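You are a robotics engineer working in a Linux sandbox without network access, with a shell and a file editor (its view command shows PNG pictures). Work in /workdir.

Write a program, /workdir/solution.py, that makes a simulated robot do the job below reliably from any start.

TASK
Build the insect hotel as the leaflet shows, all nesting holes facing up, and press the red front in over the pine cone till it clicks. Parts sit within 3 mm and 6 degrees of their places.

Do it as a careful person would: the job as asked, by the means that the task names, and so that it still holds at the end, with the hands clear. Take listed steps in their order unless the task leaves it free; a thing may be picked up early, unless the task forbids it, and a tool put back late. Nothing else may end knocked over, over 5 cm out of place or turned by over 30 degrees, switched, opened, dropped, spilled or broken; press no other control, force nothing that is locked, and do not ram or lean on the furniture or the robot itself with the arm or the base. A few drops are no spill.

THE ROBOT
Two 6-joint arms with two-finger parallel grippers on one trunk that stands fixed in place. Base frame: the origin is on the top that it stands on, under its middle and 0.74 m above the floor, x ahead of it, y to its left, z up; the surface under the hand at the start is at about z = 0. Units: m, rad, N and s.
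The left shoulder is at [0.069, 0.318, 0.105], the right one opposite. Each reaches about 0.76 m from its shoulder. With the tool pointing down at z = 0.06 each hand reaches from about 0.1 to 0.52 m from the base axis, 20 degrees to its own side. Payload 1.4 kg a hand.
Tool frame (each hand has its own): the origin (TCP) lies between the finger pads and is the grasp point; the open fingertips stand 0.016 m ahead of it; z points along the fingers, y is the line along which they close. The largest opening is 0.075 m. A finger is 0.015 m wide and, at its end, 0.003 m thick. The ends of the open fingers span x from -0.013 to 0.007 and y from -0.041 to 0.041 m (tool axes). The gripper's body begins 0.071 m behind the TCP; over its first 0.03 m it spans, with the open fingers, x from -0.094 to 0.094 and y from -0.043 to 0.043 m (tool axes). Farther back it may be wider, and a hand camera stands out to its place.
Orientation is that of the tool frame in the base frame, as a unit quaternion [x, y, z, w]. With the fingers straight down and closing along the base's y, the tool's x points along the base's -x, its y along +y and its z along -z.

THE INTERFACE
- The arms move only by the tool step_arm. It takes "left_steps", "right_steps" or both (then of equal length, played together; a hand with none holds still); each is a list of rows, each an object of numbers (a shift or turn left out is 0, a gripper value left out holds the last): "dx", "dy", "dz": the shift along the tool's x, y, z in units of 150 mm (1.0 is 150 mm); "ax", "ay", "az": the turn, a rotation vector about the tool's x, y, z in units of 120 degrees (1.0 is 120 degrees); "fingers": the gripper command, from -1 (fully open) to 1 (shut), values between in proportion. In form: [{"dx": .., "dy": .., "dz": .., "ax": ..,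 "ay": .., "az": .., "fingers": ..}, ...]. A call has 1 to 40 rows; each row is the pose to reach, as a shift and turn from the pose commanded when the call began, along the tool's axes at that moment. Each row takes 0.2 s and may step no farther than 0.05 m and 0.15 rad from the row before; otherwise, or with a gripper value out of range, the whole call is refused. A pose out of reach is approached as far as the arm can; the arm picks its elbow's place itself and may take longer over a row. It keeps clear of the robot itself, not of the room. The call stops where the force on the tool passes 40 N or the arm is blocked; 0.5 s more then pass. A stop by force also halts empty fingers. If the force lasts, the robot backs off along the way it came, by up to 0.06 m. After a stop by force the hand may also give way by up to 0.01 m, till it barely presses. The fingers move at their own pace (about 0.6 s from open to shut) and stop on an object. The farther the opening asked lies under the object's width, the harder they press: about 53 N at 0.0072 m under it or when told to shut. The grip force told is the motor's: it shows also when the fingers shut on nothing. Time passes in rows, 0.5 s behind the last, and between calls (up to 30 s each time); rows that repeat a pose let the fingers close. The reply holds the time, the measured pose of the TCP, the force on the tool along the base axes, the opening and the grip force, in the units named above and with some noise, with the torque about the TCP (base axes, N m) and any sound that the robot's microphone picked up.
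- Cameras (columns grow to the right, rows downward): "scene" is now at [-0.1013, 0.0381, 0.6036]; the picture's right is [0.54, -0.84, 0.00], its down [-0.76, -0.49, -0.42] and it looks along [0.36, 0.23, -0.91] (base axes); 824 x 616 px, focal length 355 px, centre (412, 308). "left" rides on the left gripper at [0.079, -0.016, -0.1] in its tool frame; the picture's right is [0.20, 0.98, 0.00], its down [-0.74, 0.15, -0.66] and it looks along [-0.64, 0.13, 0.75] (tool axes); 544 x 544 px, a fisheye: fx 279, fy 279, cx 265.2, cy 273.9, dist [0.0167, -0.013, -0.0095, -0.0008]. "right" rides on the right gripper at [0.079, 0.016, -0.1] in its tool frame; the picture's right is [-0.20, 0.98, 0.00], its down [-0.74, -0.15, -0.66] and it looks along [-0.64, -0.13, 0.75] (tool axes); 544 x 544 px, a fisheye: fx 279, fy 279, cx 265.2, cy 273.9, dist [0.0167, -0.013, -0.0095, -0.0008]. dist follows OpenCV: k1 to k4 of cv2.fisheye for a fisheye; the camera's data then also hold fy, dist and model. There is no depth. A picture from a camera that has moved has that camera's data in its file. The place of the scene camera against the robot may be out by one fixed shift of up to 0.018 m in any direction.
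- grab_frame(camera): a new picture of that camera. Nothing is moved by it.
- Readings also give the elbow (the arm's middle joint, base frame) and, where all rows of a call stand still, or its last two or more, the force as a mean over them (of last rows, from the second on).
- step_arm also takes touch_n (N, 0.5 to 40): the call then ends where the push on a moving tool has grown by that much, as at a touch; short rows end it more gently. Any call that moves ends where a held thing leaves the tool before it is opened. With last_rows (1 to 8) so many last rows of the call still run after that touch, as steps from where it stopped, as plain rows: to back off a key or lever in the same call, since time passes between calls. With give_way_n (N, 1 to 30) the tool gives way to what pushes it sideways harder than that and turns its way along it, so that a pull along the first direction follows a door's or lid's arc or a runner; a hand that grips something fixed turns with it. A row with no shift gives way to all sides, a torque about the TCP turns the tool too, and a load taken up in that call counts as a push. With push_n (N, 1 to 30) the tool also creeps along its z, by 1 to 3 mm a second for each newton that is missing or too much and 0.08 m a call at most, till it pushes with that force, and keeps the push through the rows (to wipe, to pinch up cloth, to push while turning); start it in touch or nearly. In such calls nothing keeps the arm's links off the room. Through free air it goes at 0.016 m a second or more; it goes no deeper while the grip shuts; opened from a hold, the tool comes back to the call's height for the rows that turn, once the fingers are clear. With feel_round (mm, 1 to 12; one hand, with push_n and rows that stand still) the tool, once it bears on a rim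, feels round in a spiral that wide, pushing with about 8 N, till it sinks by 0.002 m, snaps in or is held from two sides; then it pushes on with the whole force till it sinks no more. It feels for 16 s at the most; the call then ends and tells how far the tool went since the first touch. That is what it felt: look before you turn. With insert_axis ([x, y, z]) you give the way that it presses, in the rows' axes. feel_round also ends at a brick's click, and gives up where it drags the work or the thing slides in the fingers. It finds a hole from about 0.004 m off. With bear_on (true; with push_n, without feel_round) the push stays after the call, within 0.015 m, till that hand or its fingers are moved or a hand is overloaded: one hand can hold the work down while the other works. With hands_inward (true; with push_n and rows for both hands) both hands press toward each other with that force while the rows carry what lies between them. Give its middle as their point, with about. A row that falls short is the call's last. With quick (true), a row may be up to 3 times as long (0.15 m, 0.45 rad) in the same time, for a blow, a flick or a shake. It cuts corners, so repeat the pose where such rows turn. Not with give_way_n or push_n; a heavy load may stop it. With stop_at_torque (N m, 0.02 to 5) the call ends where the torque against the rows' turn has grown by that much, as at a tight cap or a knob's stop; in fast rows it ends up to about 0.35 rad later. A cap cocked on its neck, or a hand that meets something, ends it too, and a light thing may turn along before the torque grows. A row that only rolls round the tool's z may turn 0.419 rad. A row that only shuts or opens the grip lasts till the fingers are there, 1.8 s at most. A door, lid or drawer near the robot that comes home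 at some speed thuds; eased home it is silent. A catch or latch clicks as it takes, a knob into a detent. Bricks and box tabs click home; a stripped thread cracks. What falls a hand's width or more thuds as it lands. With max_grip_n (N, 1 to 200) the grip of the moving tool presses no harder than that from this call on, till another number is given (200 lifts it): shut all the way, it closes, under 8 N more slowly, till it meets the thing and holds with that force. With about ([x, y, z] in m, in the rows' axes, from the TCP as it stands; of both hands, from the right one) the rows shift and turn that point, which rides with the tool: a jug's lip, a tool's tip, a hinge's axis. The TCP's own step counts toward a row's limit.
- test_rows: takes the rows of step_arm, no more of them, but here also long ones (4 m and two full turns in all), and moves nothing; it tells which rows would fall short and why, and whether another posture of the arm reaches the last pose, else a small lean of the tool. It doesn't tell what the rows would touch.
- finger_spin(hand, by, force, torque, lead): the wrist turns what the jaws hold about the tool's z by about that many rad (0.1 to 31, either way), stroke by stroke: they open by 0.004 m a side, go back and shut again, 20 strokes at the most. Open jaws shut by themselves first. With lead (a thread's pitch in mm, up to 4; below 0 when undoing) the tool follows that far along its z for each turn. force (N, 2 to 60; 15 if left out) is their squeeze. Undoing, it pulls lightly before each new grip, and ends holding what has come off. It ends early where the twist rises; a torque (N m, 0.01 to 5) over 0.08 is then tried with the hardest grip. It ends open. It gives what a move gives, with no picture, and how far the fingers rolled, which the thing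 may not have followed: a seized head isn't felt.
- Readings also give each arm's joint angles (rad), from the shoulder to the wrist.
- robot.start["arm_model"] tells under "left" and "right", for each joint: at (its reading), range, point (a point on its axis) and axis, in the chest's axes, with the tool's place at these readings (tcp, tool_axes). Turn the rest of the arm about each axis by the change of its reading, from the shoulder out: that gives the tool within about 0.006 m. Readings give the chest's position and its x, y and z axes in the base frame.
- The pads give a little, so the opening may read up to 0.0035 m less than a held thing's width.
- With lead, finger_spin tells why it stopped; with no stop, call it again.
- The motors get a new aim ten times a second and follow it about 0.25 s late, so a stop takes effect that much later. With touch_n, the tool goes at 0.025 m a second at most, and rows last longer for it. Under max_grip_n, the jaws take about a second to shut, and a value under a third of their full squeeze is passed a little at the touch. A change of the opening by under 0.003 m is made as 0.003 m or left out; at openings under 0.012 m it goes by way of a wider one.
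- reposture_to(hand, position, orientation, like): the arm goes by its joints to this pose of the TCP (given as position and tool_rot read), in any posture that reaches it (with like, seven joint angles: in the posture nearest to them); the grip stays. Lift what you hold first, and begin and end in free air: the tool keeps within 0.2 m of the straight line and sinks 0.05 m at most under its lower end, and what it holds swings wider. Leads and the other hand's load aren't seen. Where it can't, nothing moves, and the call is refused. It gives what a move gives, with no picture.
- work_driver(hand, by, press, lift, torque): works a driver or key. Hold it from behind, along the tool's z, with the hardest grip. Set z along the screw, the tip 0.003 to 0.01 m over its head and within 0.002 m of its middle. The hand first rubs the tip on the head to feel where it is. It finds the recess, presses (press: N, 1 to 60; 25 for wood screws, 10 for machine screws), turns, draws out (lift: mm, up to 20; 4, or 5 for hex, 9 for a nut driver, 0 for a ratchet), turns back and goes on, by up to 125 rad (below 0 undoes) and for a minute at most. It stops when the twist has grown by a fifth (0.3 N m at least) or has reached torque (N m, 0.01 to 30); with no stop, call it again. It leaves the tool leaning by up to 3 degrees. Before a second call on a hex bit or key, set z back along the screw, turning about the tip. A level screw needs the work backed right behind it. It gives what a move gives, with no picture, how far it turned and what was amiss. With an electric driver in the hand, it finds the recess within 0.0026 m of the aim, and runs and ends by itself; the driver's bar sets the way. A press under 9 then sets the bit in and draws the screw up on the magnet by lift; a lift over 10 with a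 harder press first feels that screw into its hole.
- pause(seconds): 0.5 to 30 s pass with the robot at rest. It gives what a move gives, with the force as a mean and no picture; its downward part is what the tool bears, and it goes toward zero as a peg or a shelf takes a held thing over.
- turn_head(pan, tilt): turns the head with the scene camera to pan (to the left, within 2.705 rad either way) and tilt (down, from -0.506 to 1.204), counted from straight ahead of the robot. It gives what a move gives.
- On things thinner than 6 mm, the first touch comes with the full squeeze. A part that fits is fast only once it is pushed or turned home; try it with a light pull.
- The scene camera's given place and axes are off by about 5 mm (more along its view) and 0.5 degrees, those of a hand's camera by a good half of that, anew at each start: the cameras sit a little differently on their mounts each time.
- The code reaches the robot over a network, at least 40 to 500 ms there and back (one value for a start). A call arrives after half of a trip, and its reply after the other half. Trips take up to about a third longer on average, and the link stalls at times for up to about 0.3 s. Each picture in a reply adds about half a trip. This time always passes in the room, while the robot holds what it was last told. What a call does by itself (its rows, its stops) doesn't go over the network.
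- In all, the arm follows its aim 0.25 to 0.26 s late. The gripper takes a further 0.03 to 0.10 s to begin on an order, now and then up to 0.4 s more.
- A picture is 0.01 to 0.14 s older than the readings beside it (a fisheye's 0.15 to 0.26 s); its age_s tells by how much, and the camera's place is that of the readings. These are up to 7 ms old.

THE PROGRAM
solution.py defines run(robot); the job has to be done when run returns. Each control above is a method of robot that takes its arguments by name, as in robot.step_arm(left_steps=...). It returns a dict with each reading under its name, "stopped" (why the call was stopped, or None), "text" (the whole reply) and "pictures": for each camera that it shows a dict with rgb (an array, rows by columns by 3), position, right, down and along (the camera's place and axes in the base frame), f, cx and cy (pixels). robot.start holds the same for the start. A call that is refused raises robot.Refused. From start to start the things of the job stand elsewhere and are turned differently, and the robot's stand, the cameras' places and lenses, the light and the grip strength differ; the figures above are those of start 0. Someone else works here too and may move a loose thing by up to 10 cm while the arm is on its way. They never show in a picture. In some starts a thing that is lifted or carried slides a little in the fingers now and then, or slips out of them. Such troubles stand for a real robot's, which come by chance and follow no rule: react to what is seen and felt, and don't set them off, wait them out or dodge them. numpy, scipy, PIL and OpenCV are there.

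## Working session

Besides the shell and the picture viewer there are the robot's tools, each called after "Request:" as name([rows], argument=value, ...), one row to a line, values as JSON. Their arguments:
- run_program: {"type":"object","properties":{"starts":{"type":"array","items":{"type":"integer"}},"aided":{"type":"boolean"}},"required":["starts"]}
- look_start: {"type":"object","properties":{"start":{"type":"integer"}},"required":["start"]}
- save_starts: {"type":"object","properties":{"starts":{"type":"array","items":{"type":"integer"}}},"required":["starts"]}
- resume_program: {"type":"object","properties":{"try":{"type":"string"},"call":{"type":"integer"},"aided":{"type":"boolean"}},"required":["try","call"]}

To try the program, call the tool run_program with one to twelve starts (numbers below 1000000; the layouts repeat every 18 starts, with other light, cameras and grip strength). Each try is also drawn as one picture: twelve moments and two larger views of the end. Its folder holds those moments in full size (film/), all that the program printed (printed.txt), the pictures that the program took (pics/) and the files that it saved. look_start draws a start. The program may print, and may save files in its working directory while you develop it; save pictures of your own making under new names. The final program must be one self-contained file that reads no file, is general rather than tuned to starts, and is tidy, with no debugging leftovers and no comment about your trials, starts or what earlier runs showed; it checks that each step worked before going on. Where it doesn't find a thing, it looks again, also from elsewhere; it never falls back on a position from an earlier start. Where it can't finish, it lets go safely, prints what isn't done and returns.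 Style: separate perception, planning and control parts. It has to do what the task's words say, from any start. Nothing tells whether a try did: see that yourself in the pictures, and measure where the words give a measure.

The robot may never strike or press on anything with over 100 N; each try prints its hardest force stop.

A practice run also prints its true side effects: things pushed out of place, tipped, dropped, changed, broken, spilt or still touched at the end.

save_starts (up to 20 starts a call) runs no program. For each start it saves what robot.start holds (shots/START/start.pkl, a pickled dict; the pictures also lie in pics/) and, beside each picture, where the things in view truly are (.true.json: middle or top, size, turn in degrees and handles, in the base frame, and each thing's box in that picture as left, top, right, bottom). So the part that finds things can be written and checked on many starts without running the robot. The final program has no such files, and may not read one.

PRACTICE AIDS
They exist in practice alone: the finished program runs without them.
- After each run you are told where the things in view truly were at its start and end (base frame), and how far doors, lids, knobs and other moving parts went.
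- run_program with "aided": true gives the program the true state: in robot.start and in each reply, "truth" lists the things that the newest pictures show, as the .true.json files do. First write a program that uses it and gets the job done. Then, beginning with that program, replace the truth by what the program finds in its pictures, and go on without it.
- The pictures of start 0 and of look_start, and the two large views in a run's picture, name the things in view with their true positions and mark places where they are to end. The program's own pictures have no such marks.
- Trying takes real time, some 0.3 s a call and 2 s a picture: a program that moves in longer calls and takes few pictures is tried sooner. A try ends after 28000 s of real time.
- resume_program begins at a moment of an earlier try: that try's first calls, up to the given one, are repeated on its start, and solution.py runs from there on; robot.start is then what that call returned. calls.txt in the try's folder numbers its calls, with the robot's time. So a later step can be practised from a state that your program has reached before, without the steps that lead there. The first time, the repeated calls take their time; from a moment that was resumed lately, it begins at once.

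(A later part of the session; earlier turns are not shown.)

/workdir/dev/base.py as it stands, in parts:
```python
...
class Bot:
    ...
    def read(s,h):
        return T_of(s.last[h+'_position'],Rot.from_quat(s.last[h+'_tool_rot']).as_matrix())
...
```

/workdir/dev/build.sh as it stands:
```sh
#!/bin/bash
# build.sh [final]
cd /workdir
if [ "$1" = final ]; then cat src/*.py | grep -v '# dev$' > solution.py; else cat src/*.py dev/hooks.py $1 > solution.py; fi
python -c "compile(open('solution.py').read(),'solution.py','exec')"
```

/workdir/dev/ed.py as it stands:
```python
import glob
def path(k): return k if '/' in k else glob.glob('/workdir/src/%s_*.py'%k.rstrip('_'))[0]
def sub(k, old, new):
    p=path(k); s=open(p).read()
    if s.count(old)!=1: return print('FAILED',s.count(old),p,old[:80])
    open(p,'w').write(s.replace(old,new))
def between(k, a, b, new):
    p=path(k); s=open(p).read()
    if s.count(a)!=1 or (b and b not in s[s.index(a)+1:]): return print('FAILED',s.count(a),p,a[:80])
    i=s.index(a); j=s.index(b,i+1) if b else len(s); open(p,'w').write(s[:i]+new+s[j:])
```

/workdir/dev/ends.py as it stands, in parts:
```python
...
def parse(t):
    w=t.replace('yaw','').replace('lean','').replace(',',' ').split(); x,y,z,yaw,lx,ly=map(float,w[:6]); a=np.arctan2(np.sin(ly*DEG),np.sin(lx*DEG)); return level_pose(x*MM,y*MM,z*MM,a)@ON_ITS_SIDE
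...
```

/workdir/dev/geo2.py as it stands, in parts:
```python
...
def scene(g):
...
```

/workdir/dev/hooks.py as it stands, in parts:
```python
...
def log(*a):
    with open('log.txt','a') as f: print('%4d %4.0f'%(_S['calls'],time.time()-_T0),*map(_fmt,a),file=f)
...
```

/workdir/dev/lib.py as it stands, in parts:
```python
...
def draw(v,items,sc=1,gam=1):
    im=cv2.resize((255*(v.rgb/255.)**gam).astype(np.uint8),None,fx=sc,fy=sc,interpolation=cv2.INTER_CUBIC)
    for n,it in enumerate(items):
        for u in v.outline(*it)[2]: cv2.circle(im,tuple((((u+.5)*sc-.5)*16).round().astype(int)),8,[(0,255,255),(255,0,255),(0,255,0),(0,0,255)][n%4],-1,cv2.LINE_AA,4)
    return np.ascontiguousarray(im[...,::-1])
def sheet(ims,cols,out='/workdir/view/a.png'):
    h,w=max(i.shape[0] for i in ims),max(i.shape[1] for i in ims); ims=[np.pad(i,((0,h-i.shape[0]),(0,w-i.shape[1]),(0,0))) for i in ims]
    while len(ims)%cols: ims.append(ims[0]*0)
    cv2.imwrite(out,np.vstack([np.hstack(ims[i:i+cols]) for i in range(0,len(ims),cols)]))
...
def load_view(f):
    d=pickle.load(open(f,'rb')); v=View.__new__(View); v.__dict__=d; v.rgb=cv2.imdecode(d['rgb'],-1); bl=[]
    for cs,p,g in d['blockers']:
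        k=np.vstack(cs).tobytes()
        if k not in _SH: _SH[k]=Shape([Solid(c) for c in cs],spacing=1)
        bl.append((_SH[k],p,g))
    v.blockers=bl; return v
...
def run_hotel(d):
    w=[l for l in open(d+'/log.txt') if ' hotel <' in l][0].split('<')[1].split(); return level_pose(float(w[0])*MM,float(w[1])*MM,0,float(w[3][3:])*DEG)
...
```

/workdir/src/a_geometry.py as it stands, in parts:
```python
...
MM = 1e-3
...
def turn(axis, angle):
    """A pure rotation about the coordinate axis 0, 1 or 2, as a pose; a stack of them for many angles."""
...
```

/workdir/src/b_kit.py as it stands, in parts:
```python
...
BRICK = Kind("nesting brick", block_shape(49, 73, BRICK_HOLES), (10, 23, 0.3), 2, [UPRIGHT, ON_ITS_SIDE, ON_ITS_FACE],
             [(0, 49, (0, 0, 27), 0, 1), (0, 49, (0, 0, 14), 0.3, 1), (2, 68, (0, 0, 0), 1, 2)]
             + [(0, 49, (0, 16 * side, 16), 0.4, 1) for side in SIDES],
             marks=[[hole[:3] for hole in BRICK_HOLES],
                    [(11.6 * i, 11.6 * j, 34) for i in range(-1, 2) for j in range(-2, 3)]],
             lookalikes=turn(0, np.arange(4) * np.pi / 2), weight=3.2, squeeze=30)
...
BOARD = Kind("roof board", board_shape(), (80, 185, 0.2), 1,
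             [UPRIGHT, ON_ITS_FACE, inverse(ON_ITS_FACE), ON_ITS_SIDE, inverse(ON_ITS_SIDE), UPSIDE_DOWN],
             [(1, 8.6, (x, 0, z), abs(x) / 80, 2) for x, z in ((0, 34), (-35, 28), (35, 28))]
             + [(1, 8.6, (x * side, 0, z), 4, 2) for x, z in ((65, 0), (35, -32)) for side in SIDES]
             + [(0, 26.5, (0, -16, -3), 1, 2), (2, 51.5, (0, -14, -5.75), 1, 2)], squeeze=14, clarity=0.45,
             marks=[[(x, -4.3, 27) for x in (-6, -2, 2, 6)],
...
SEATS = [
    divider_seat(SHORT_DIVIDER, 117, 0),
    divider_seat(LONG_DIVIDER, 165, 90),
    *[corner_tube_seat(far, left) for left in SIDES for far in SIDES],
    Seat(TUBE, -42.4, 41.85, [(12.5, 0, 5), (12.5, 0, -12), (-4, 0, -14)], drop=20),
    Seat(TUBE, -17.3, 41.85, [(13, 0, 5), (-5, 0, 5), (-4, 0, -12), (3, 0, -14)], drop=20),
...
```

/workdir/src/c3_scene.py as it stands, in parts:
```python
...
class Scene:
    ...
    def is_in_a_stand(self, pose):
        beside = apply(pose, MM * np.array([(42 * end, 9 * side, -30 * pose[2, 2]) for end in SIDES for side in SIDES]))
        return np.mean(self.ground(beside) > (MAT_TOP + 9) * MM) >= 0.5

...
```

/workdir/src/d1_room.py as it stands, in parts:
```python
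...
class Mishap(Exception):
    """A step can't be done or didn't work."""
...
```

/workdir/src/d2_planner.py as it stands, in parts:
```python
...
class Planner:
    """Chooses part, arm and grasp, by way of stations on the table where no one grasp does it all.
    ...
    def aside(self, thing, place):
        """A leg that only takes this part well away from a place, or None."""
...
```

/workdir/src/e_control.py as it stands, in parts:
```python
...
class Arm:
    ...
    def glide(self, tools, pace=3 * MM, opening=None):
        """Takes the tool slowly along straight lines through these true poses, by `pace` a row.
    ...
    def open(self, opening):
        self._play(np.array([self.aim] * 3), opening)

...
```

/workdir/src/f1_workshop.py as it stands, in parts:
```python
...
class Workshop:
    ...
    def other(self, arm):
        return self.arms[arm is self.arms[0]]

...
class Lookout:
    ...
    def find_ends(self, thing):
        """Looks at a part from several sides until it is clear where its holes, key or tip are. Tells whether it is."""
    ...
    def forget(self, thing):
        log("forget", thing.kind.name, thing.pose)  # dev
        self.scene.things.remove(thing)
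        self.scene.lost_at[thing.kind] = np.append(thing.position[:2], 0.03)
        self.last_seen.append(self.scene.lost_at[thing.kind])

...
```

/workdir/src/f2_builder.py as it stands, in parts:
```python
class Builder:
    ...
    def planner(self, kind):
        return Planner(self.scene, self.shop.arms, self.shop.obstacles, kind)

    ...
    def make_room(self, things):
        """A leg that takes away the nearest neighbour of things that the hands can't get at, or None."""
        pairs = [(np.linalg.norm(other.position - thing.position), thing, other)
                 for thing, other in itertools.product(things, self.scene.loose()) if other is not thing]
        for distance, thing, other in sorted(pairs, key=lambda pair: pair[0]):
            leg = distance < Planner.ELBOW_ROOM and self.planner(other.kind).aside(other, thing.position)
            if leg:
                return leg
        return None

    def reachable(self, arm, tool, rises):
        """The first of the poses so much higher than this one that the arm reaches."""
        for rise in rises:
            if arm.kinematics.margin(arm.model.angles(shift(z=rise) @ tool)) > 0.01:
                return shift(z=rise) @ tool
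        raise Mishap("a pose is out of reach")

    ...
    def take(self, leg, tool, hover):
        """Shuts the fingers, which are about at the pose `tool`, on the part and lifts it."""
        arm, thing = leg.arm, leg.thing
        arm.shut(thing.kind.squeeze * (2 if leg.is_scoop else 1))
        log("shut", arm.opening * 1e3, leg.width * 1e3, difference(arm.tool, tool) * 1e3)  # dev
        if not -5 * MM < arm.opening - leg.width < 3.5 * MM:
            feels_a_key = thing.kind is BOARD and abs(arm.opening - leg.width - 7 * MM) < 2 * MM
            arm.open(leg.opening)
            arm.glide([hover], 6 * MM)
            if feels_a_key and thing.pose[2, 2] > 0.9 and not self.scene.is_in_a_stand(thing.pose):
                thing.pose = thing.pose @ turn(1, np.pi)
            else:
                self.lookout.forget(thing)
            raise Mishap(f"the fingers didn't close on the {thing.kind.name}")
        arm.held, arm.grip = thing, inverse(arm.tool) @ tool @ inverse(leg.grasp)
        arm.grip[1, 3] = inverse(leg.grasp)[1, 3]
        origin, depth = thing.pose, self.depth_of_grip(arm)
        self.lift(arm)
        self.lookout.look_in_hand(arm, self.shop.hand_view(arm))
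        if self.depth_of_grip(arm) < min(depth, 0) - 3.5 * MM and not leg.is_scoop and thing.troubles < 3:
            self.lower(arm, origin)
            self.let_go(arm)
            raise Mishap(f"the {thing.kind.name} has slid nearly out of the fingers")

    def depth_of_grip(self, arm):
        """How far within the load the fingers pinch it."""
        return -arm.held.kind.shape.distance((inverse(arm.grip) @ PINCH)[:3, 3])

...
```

```bash
cd /workdir; awk '$1>=160 && $1<=290' runs/046_start322/log.txt | grep -av "bearings\|  thing [bdnpsl]\|  thing re\|marks" | cut -c1-200 | head -70
```

```text
 160  942   examined roof board <156.3 -472.4 11.1 yaw77.5 lean-77.3,12.5 LYING> 0.562 1 1
 160  948   examined roof board <156.4 -472.4 11.3 yaw-102.5 lean-77.4,12.5 LYING> 0.719 1 1
 160  948 survey 4 missing []
 160  948   thing roof board <156.4 -472.4 11.3 yaw-102.5 lean-77.4,12.5 LYING> False
 160  961 plan roof board 7.95 [inf 0.1]
 162  972 ends roof board <156.4 -472.4 11.3 yaw-102.5 lean-77.4,12.5 LYING> 2
 164  976 ends roof board <156.4 -472.4 11.3 yaw-102.5 lean-77.4,12.5 LYING> 2
 166  980 ends roof board <156.4 -472.4 11.3 yaw-102.5 lean-77.4,12.5 LYING> 2
 168  984 ends roof board <156.4 -472.4 11.3 yaw-102.5 lean-77.4,12.5 LYING> 2
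 170  988 ends roof board <156.4 -472.4 11.3 yaw-102.5 lean-77.4,12.5 LYING> 2
 172  992 ends roof board <156.4 -472.4 11.3 yaw-102.5 lean-77.4,12.5 LYING> 2
 172 1003 LEG roof board right <156.4 -472.4 11.3 yaw-102.5 lean-77.4,12.5 LYING> grasp <113.9 -497.8 12.7 yaw77.5 lean77.4,-12.5 LYING> to <299.7 -279.1 51.5 yaw-60.0 lean0.0,0.0>
 174 1010 closely roof board <156.5 -471.8 10.8 yaw-102.2 lean-77.7,12.2 LYING> 0.806 1 30 178 [0.1 0.6 -0.5 6.8 -6.1 5.1] 66
 179 1014 at grasp [-1.13 -1.54 0.69] 
 180 1019 shut 8.1 8.6 [0.2 -0.7 -2.7 -7.1 0.4 -5.3]
 182 1023 in hand 0.728 167 [3.7 1.1 11.4 -43.1 124.7 -8.3] 68
 182 1023     
 185 1036 in hand 0.51 166 [0.1 -0.4 1.0 -2.9 -8.9 -0.2] 69
 185 1036     
 188 1041 put down [0.1 0.2 0.8 11.6 -1.1 1.7]
 190 1059 plan roof board 3.46 [inf 0.1]
 192 1069 ends roof board <299.7 -278.5 51.1 yaw-60.7 lean-0.2,0.2> 4
 192 1090 plan roof board 3.46 [inf 0.1]
 192 1090 LEG roof board right <299.7 -278.5 51.1 yaw-60.7 lean-0.2,0.2> grasp <299.1 -277.5 93.1 yaw119.3 lean0.2,-0.2 DOWN> to <284.6 -549.1 39.5 yaw-150.0 lean0.0,0.0>
 194 1097 closely roof board <299.0 -280.0 51.0 yaw-60.0 lean-0.7,-0.1> 0.715 1 30 209 [-0.7 -1.5 -0.1 5.0 -8.2 12.4] 71
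 197 1100 at grasp [-1.40 0.65 -0.88] 
 198 1102 shut 8.3 8.6 [-1.21 0.75 -0.88 2.36 0.19 -2.42]
 200 1105 in hand 0.623 143 [0.8 -0.3 0.3 -16.4 -2.8 -5.9] 73
 200 1105     
 202 1113 in hand 0.84 142 [-0.1 0.1 -0.3 7.2 3.5 4.1] 74
 202 1113     
 205 1118 put down [0.0 -0.5 -0.3 1.8 1.5 7.6]
 207 1120 plan roof board 0.167 [inf 0.1]
 207 1120 LEG roof board right <284.6 -549.1 39.5 yaw-150.0 lean0.0,0.0> grasp <281.4 -551.0 80.7 yaw-150.0 lean17.2,9.8 DOWN> to None
 209 1125 closely roof board <284.9 -549.2 40.1 yaw-149.5 lean0.3,0.2> 0.762 1 30 242 [0.3 -0.0 0.6 -2.8 4.5 8.4] 75
 214 1129 at grasp [-0.22 -1.06 1.18] 
 215 1131 shut 8.4 8.6 [-0.29 -0.84 -0.82 -0.91 0.73 1.59]
 217 1133 in hand 0.786 184 [0.8 -0.1 -0.7 -3.0 -8.0 -11.7] 77
 217 1133     
 221 1146 in hand 0.757 182 [0.1 0.1 -0.0 -0.7 3.4 3.8] 78
 221 1146     
 221 1146 hotel 0.721 566 [-0.97 0.27 0.54 -0.08 0.65 2.01] 78
 222 1150   start [1.3 5.6 17.6] room 2.49
 229 1163 in hand 0.616 183 [4.9 0.2 -2.2 -4.6 148.2 5.9] 79
 229 1163     
 229 1163 hotel 0.738 510 [0.63 -1.33 0.32 -1.21 0.35 -2.65] 79
 230 1167   start [-3.3 8.2 14.9] room 1.77
 237 1179 in hand 0.741 182 [4.3 0.1 -3.2 -6.5 169.6 -4.0] 80
 237 1179     
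 237 1179 hotel 0.748 541 [-0.91 -0.03 0.84 0.17 1.53 -0.38] 80
 238 1182   start [1.6 2.2 12.5] room 0.946
 242 1190 MISHAP the roof board doesn't go in
 244 1205 in hand 0.551 182 [1.3 -0.5 -0.4 -11.6 148.9 -20.9] 81
 244 1205     
 247 1211 put down [-0.2 0.2 -0.9 -2.8 -2.2 4.4]
 249 1215 plan roof board 3.4 [inf 2.3]
 249 1215 LEG roof board right <299.7 -279.1 51.5 yaw120.0 lean0.0,0.0> grasp <297.9 -276.0 92.7 yaw120.0 lean9.8,-17.2 DOWN> to None
 251 1218 closely roof board <297.7 -276.6 51.1 yaw118.9 lean-0.6,-0.5> 0.663 0.967 30 242 [-2.0 2.5 -0.4 8.2 -11.2 -19.2] 82
 256 1222 at grasp [0.69 1.55 -0.99] 
 257 1224 shut 8.7 8.6 [0.4 1.3 -2.5 -0.8 9.3 -0.4]
 259 1228 in hand 0.589 179 [-0.5 -0.3 0.7 1.6 -9.9 -22.6] 84
 259 1228     
 262 1238 in hand 0.743 178 [1.0 0.2 -1.0 3.2 10.9 15.7] 85
 262 1238     
 262 1238 hotel 0.754 587 [-1.36 0.80 1.03 -0.52 0.98 1.64] 85
 263 1241   start [3.7 2.9 11.1] room 1.14
 270 1255 in hand 0.716 173 [6.0 -0.0 -4.0 4.1 213.8 1.2] 86
 270 1255     
 270 1255 hotel 0.758 550 [-0.36 -0.17 1.10 -0.80 0.94 -2.49] 86
 271 1258   start [1.1 4.6 9.5] room -0.918
```

```bash
cd /workdir; python - <<'E'
exec(open('dev/lib.py').read())
ims=[]
H=run_hotel('runs/046_start322')
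for n in (78,79,85):
    v=load_view('runs/046_start322/views/%03d.pkl'%n)
    ims.append(draw(v,[(BOARD.shape,H@SEATS[18].above)],1,.7))
sheet(ims,3)
E
grep -a "^ 2[12][0-9] " runs/046_start322/log.txt | cut -c1-200 | tail -12; ls runs/046_start322/film
```

```text
 214 1129 at grasp [-0.22 -1.06 1.18] 
 215 1131 shut 8.4 8.6 [-0.29 -0.84 -0.82 -0.91 0.73 1.59]
 217 1133 in hand 0.786 184 [0.8 -0.1 -0.7 -3.0 -8.0 -11.7] 77
 217 1133     
 221 1146 in hand 0.757 182 [0.1 0.1 -0.0 -0.7 3.4 3.8] 78
 221 1146     
 221 1146 hotel 0.721 566 [-0.97 0.27 0.54 -0.08 0.65 2.01] 78
 222 1150   start [1.3 5.6 17.6] room 2.49
 229 1163 in hand 0.616 183 [4.9 0.2 -2.2 -4.6 148.2 5.9] 79
 229 1163     
 229 1163 hotel 0.738 510 [0.63 -1.33 0.32 -1.21 0.35 -2.65] 79
00_0s.png
01_37s.png
02_81s.png
03_135s.png
04_193s.png
05_331s.png
06_453s.png
07_596s.png
08_735s.png
09_818s.png
10_918s.png
11_1003s.png
```

View /workdir/view/a.png

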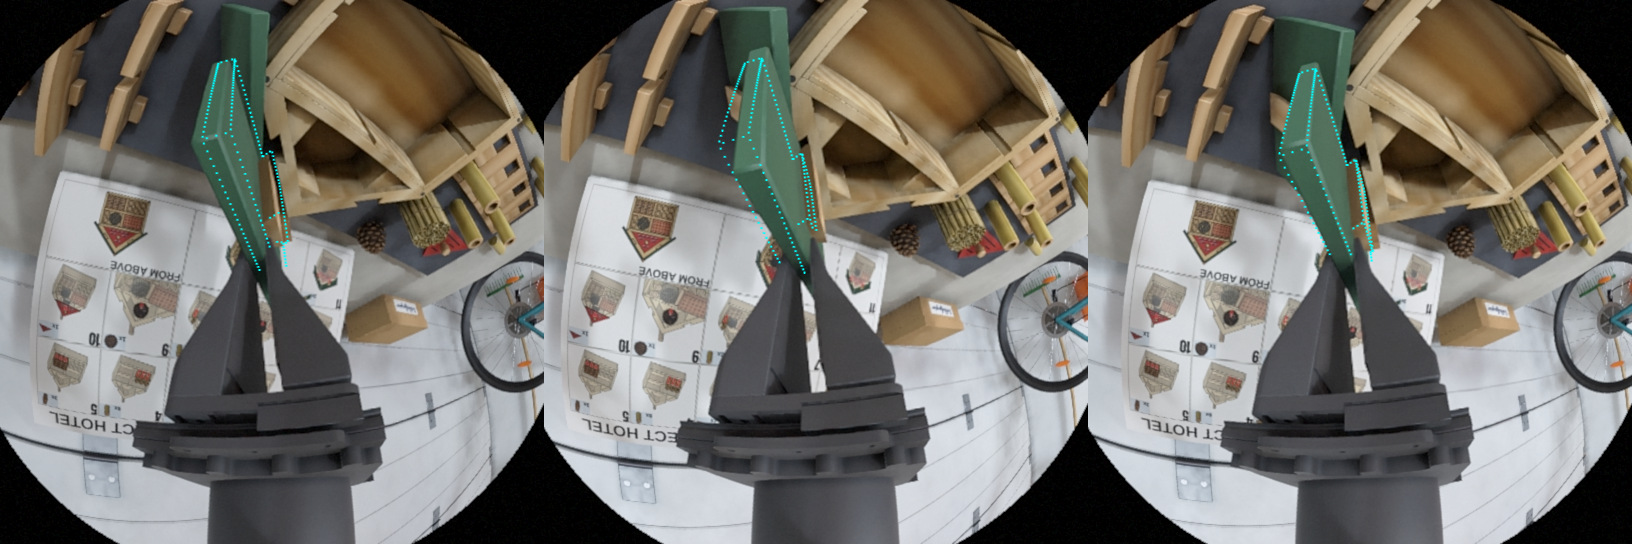

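```bash
cd /workdir; python - <<'E'
exec(open('dev/ed.py').read())
between('f2','        for distance, thing, other in sorted(pairs','    def reachable(','''        for distance, thing, other in sorted(pairs, key=lambda pair: pair[0]):
            if distance < Planner.ELBOW_ROOM:
                if other.kind is BRICK and not other.ends_known:
                    self.lookout.find_ends(other)
                leg = self.planner(other.kind).aside(other, thing.position)
                if leg:
                    return leg
        return None

''')
between('f2','        if not -5 * MM < arm.opening - leg.width < 3.5 * MM:','            raise Mishap(f"the fingers didn\'t close','''        surplus = arm.opening - leg.width
        if not -5 * MM < surplus < 3.5 * MM:
            arm.open(leg.opening)
            arm.glide([hover], 6 * MM)
            self.reconsider(thing, surplus)
''')
sub('f2','''    def depth_of_grip(self, arm):''','''    def reconsider(self, thing, surplus):
        """The fingers found the part so much wider than expected: it lies another way round, or it is elsewhere."""
        stands_free = thing.pose[2, 2] > 0.9 and not self.scene.is_in_a_stand(thing.pose)
        if thing.kind is BOARD and abs(surplus - 7 * MM) < 2 * MM and stands_free:
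            thing.pose = thing.pose @ turn(1, np.pi)
        elif thing.kind is BRICK and abs(surplus - 5 * MM) < 1.5 * MM and not thing.ends_known:
            thing.pose = thing.pose @ turn(0, np.pi / 2)
        else:
            self.lookout.forget(thing)

    def depth_of_grip(self, arm):''')
E
grep -n "def take" -A16 src/f2_builder.py; cat dev/mock.py | head -40; grep -n "def turn_right_way_round" -A28 src/c3_scene.py
```

```text
142:    def take(self, leg, tool, hover):
143-        """Shuts the fingers, which are about at the pose `tool`, on the part and lifts it."""
144-        arm, thing = leg.arm, leg.thing
145-        arm.shut(thing.kind.squeeze * (2 if leg.is_scoop else 1))
146-        log("shut", arm.opening * 1e3, leg.width * 1e3, difference(arm.tool, tool) * 1e3)  # dev
147-        surplus = arm.opening - leg.width
148-        if not -5 * MM < surplus < 3.5 * MM:
149-            arm.open(leg.opening)
150-            arm.glide([hover], 6 * MM)
151-            self.reconsider(thing, surplus)
152-            raise Mishap(f"the fingers didn't close on the {thing.kind.name}")
153-        arm.held, arm.grip = thing, inverse(arm.tool) @ tool @ inverse(leg.grasp)
154-        arm.grip[1, 3] = inverse(leg.grasp)[1, 3]
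155-        origin, depth = thing.pose, self.depth_of_grip(arm)
156-        self.lift(arm)
157-        self.lookout.look_in_hand(arm, self.shop.hand_view(arm))
158-        if self.depth_of_grip(arm) < min(depth, 0) - 3.5 * MM and not leg.is_scoop and thing.troubles < 3:
"""mock.py START [extra.py]: runs the dev build against a kinematic stand-in with a crude renderer."""
import sys,os,pickle,glob,shutil
S=int(sys.argv[1]); EXTRA=[os.path.abspath(a) for a in sys.argv[2:]]
exec(open('/workdir/dev/lib.py').read())
COL={'bamboo tube':(170,150,70),'drilled block':(165,120,75),'nesting brick':(190,110,80),'reed bundle':(150,130,70),'pine cone':(80,55,35),'short divider':(200,170,120),'long divider':(200,170,120),'red front':(150,35,30),'roof board':(40,95,50)}
WOOD=(200,170,115)
class Mock:
    class Refused(Exception): pass
    def __init__(s,n):
        shop=fake_shop(n); s.sc=shop.scene; s.start=shop.robot.start; s.K={a.hand:a.kinematics for a in shop.arms}; s.mount={a.hand:a.model.mount for a in shop.arms}
        s.T={a.hand:a.reading for a in shop.arms}; s.w={h:.075 for h in HANDS}; s.held={h:None for h in HANDS}; s.C=dict(s.T); s.rays={}; s.n=0; s.hook=None
    def reply(s,**k):
        r={'stopped':None,'text':''}
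        for h in HANDS: r.update({h+'_position':s.T[h][:3,3].tolist(),h+'_tool_rot':Rotation.from_matrix(s.T[h][:3,:3]).as_quat().tolist(),h+'_width':s.w[h],h+'_wrist_force':[0,0,0],h+'_joint angles':[0]*7})
        return {**r,**k}
    def reposture_to(s,**k): return s.reply()
    def turn_head(s,**k): return s.reply()
    def pause(s,**k): return s.reply()
    def release(s,h):
        th=s.held[h][0]; s.held[h]=None; sc=s.sc; loc=inverse(sc.hotel)@th.pose
        if HOTEL_BULK.distance(np.append(loc[:2,3],.03))<.012: th.pose[2,3]=[x for x in SEATS if x.kind is th.kind][0].pose[2,3]; th.seat=1
        else: th.pose[2,3]+=sc.ground(th.position)-apply(th.pose,th.kind.shape.corners)[:,2].min()
    def step_arm(s,**k):
        s.n+=1; extra={}
        for h in HANDS:
            rows=k.get(h+'_steps') or []; T0=s.C[h]; assert len(rows)<=40
            for r in rows:
                T=T0@nudged(np.eye(4),[r[a]*f for a,f in zip(('dx','dy','dz','ax','ay','az'),[.15]*3+[120*DEG]*3)]); d,a=gap(T,s.C[h])
                if d>.0501 or a>.1501: raise s.Refused('row too long %s %s'%(d,a))
                s.C[h]=T
                if s.held[h]:
                    K=s.K[h]; q=K.angles(T); T=K.tool(q-K.torques(q,(T@s.held[h][1])[:3,3],[0,0,s.held[h][0].kind.weight])/Arm.STIFFNESS)
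                q=s.K[h].angles(T); T=s.K[h].tool(np.clip(s.K[h].angles(s.T[h]),q-Arm.FRICTION,q+Arm.FRICTION))
                if s.held[h]:
                    th=s.held[h][0]; P=T@s.held[h][1]
                    if th.kind is FRONT and P[2,3]<.066 and abs(th.pose[1,3]-s.sc.hotel[1,3])<.03:
                        T=s.T[h]
                        if P[2,3]<.04: extra['heard']='snap'
                    else: th.pose=P
                s.T[h]=T
11:    def turn_right_way_round(self, views, scene, lead=1.0):
12-        """Takes on the likeliest of the poses that differ only in where the holes or the key are.
13-
14-        Returns those that the views don't rule out.
15-        """
16-        poses, others = self.pose @ self.kind.lookalikes, scene.shapes(self)
17-        verdicts = np.array([-1.0 if pose[2, 2] < -0.9 and scene.is_in_a_stand(pose)
18-                             else shows_marks(self.kind, pose, views, others) for pose in poses])
19-        second, best = np.sort(verdicts)[-2:]
20-        self.pose, self.ends_known = poses[verdicts.argmax()], best >= max(1, second + 0.5) or second <= -lead < best
21-        if self.ends_known:
22-            views = best_views(views, self.kind.shape, self.pose, others)
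23-            self.pose = Fit(self.kind.shape, self.pose, views, spread(2 * MM, 0.02), 6, others).pose
24-        return poses[verdicts > -1]
25-
26-    @property
27-    def position(self):
28-        return self.pose[:3, 3]
29-
30-    @property
31-    def corners(self):
32-        return apply(self.pose, self.kind.shape.corners)
33-
34-
35-class Scene:
36-    """All that is known about what stands where. `lost_at` tells for a kind of part where one was last lost."""
37-
38-    ROBOT = [box((-130, 30), (-32, 32), (0, 750)), turned_body([(60, 0), (60, 60)])]
39-    ROBOT += [turned_body([(46, 0), (46, 140)], (60, y)) for y in (-300, 300)]
```

```bash
cd /workdir; bash dev/build.sh; (timeout 500 python dev/mock.py 5 > /tmp/a.txt 2>&1 & timeout 500 python dev/plan.py 0 1 6 10 > /tmp/b.txt 2>&1; wait); tail -5 /tmp/a.txt | cut -c1-200; tail -12 /tmp/b.txt | cut -c1-250; bash dev/build.sh final; awk 'length>120' solution.py; python - <<'E'
import ast,re,collections
s=open('/workdir/solution.py').read(); t=ast.parse(s)
names=set()
for n in ast.walk(t):
    if isinstance(n,(ast.FunctionDef,ast.ClassDef)): names.add(n.name)
    if isinstance(n,ast.Name) and isinstance(n.ctx,ast.Store): names.add(n.id)
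    if isinstance(n,ast.Attribute) and isinstance(n.ctx,ast.Store): names.add(n.attr)
    if isinstance(n,ast.alias): names.add((n.asname or n.name).split('.')[0])
c=collections.Counter(re.findall(r'\w+',s))
print([n for n in names if c[n]<2], len(s.splitlines()))
E
```

```text
Not sure that it sits in its place: a pine cone.
mock 5 calls 803 cpu 350 bad [(11, 4), (12, 3), (15, 15)] mishaps 5 hits 36
0 34s div:L10 div:L20 tub:L21 tub:L11 tub:L11 tub:L11 tub:L11 tub:L9 blo:L10 blo:L20 blo:L1 bri:L20 bun:L0 tub:L0 tub:L30_R30/60 con:L28 fro:L10 boa:L20 boa:R20>L10
1 46s div:L10 div:L10 tub:L10 tub:L10 tub:L11 tub:L11 tub:L10 tub:L20/70 blo:L1 blo:L10 blo:L0 bri:L30 bun:L0 tub:L0_R30/60 tub:L30_L30/60 con:L28 fro:L10 boa:L30 boa:R11>L20
6 50s div:R0 div:R1 tub:R10 tub:R10 tub:R20 tub:R30 tub:L30 tub:L31 blo:R1 blo:R10 blo:R10 bri:R11 bun:R20 tub:R0_R30/60 tub:L0_R30/60 con:R28 fro:L0>R20 boa:R30 boa:R10>R20
10 45s div:R10 div:R10 tub:R20 tub:R20 tub:L21 tub:L21 tub:L21 tub:L20 blo:R0 blo:R10 blo:R11 bri:R26 bun:L20 tub:L30/60 tub:L20_L30/60 con:L28 fro:L20>R20 boa:R20>L30 boa:R10>R20
[] 2701
```

```bash
cd /workdir; bash dev/build.sh final; cp solution.py bak/final_047.py; cp -r src bak/src_run047; grep -c "log(" solution.py; md5sum solution.py
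```

```text
1
b3f2492818992fdd2e1dbf292515cf2c  solution.py
```

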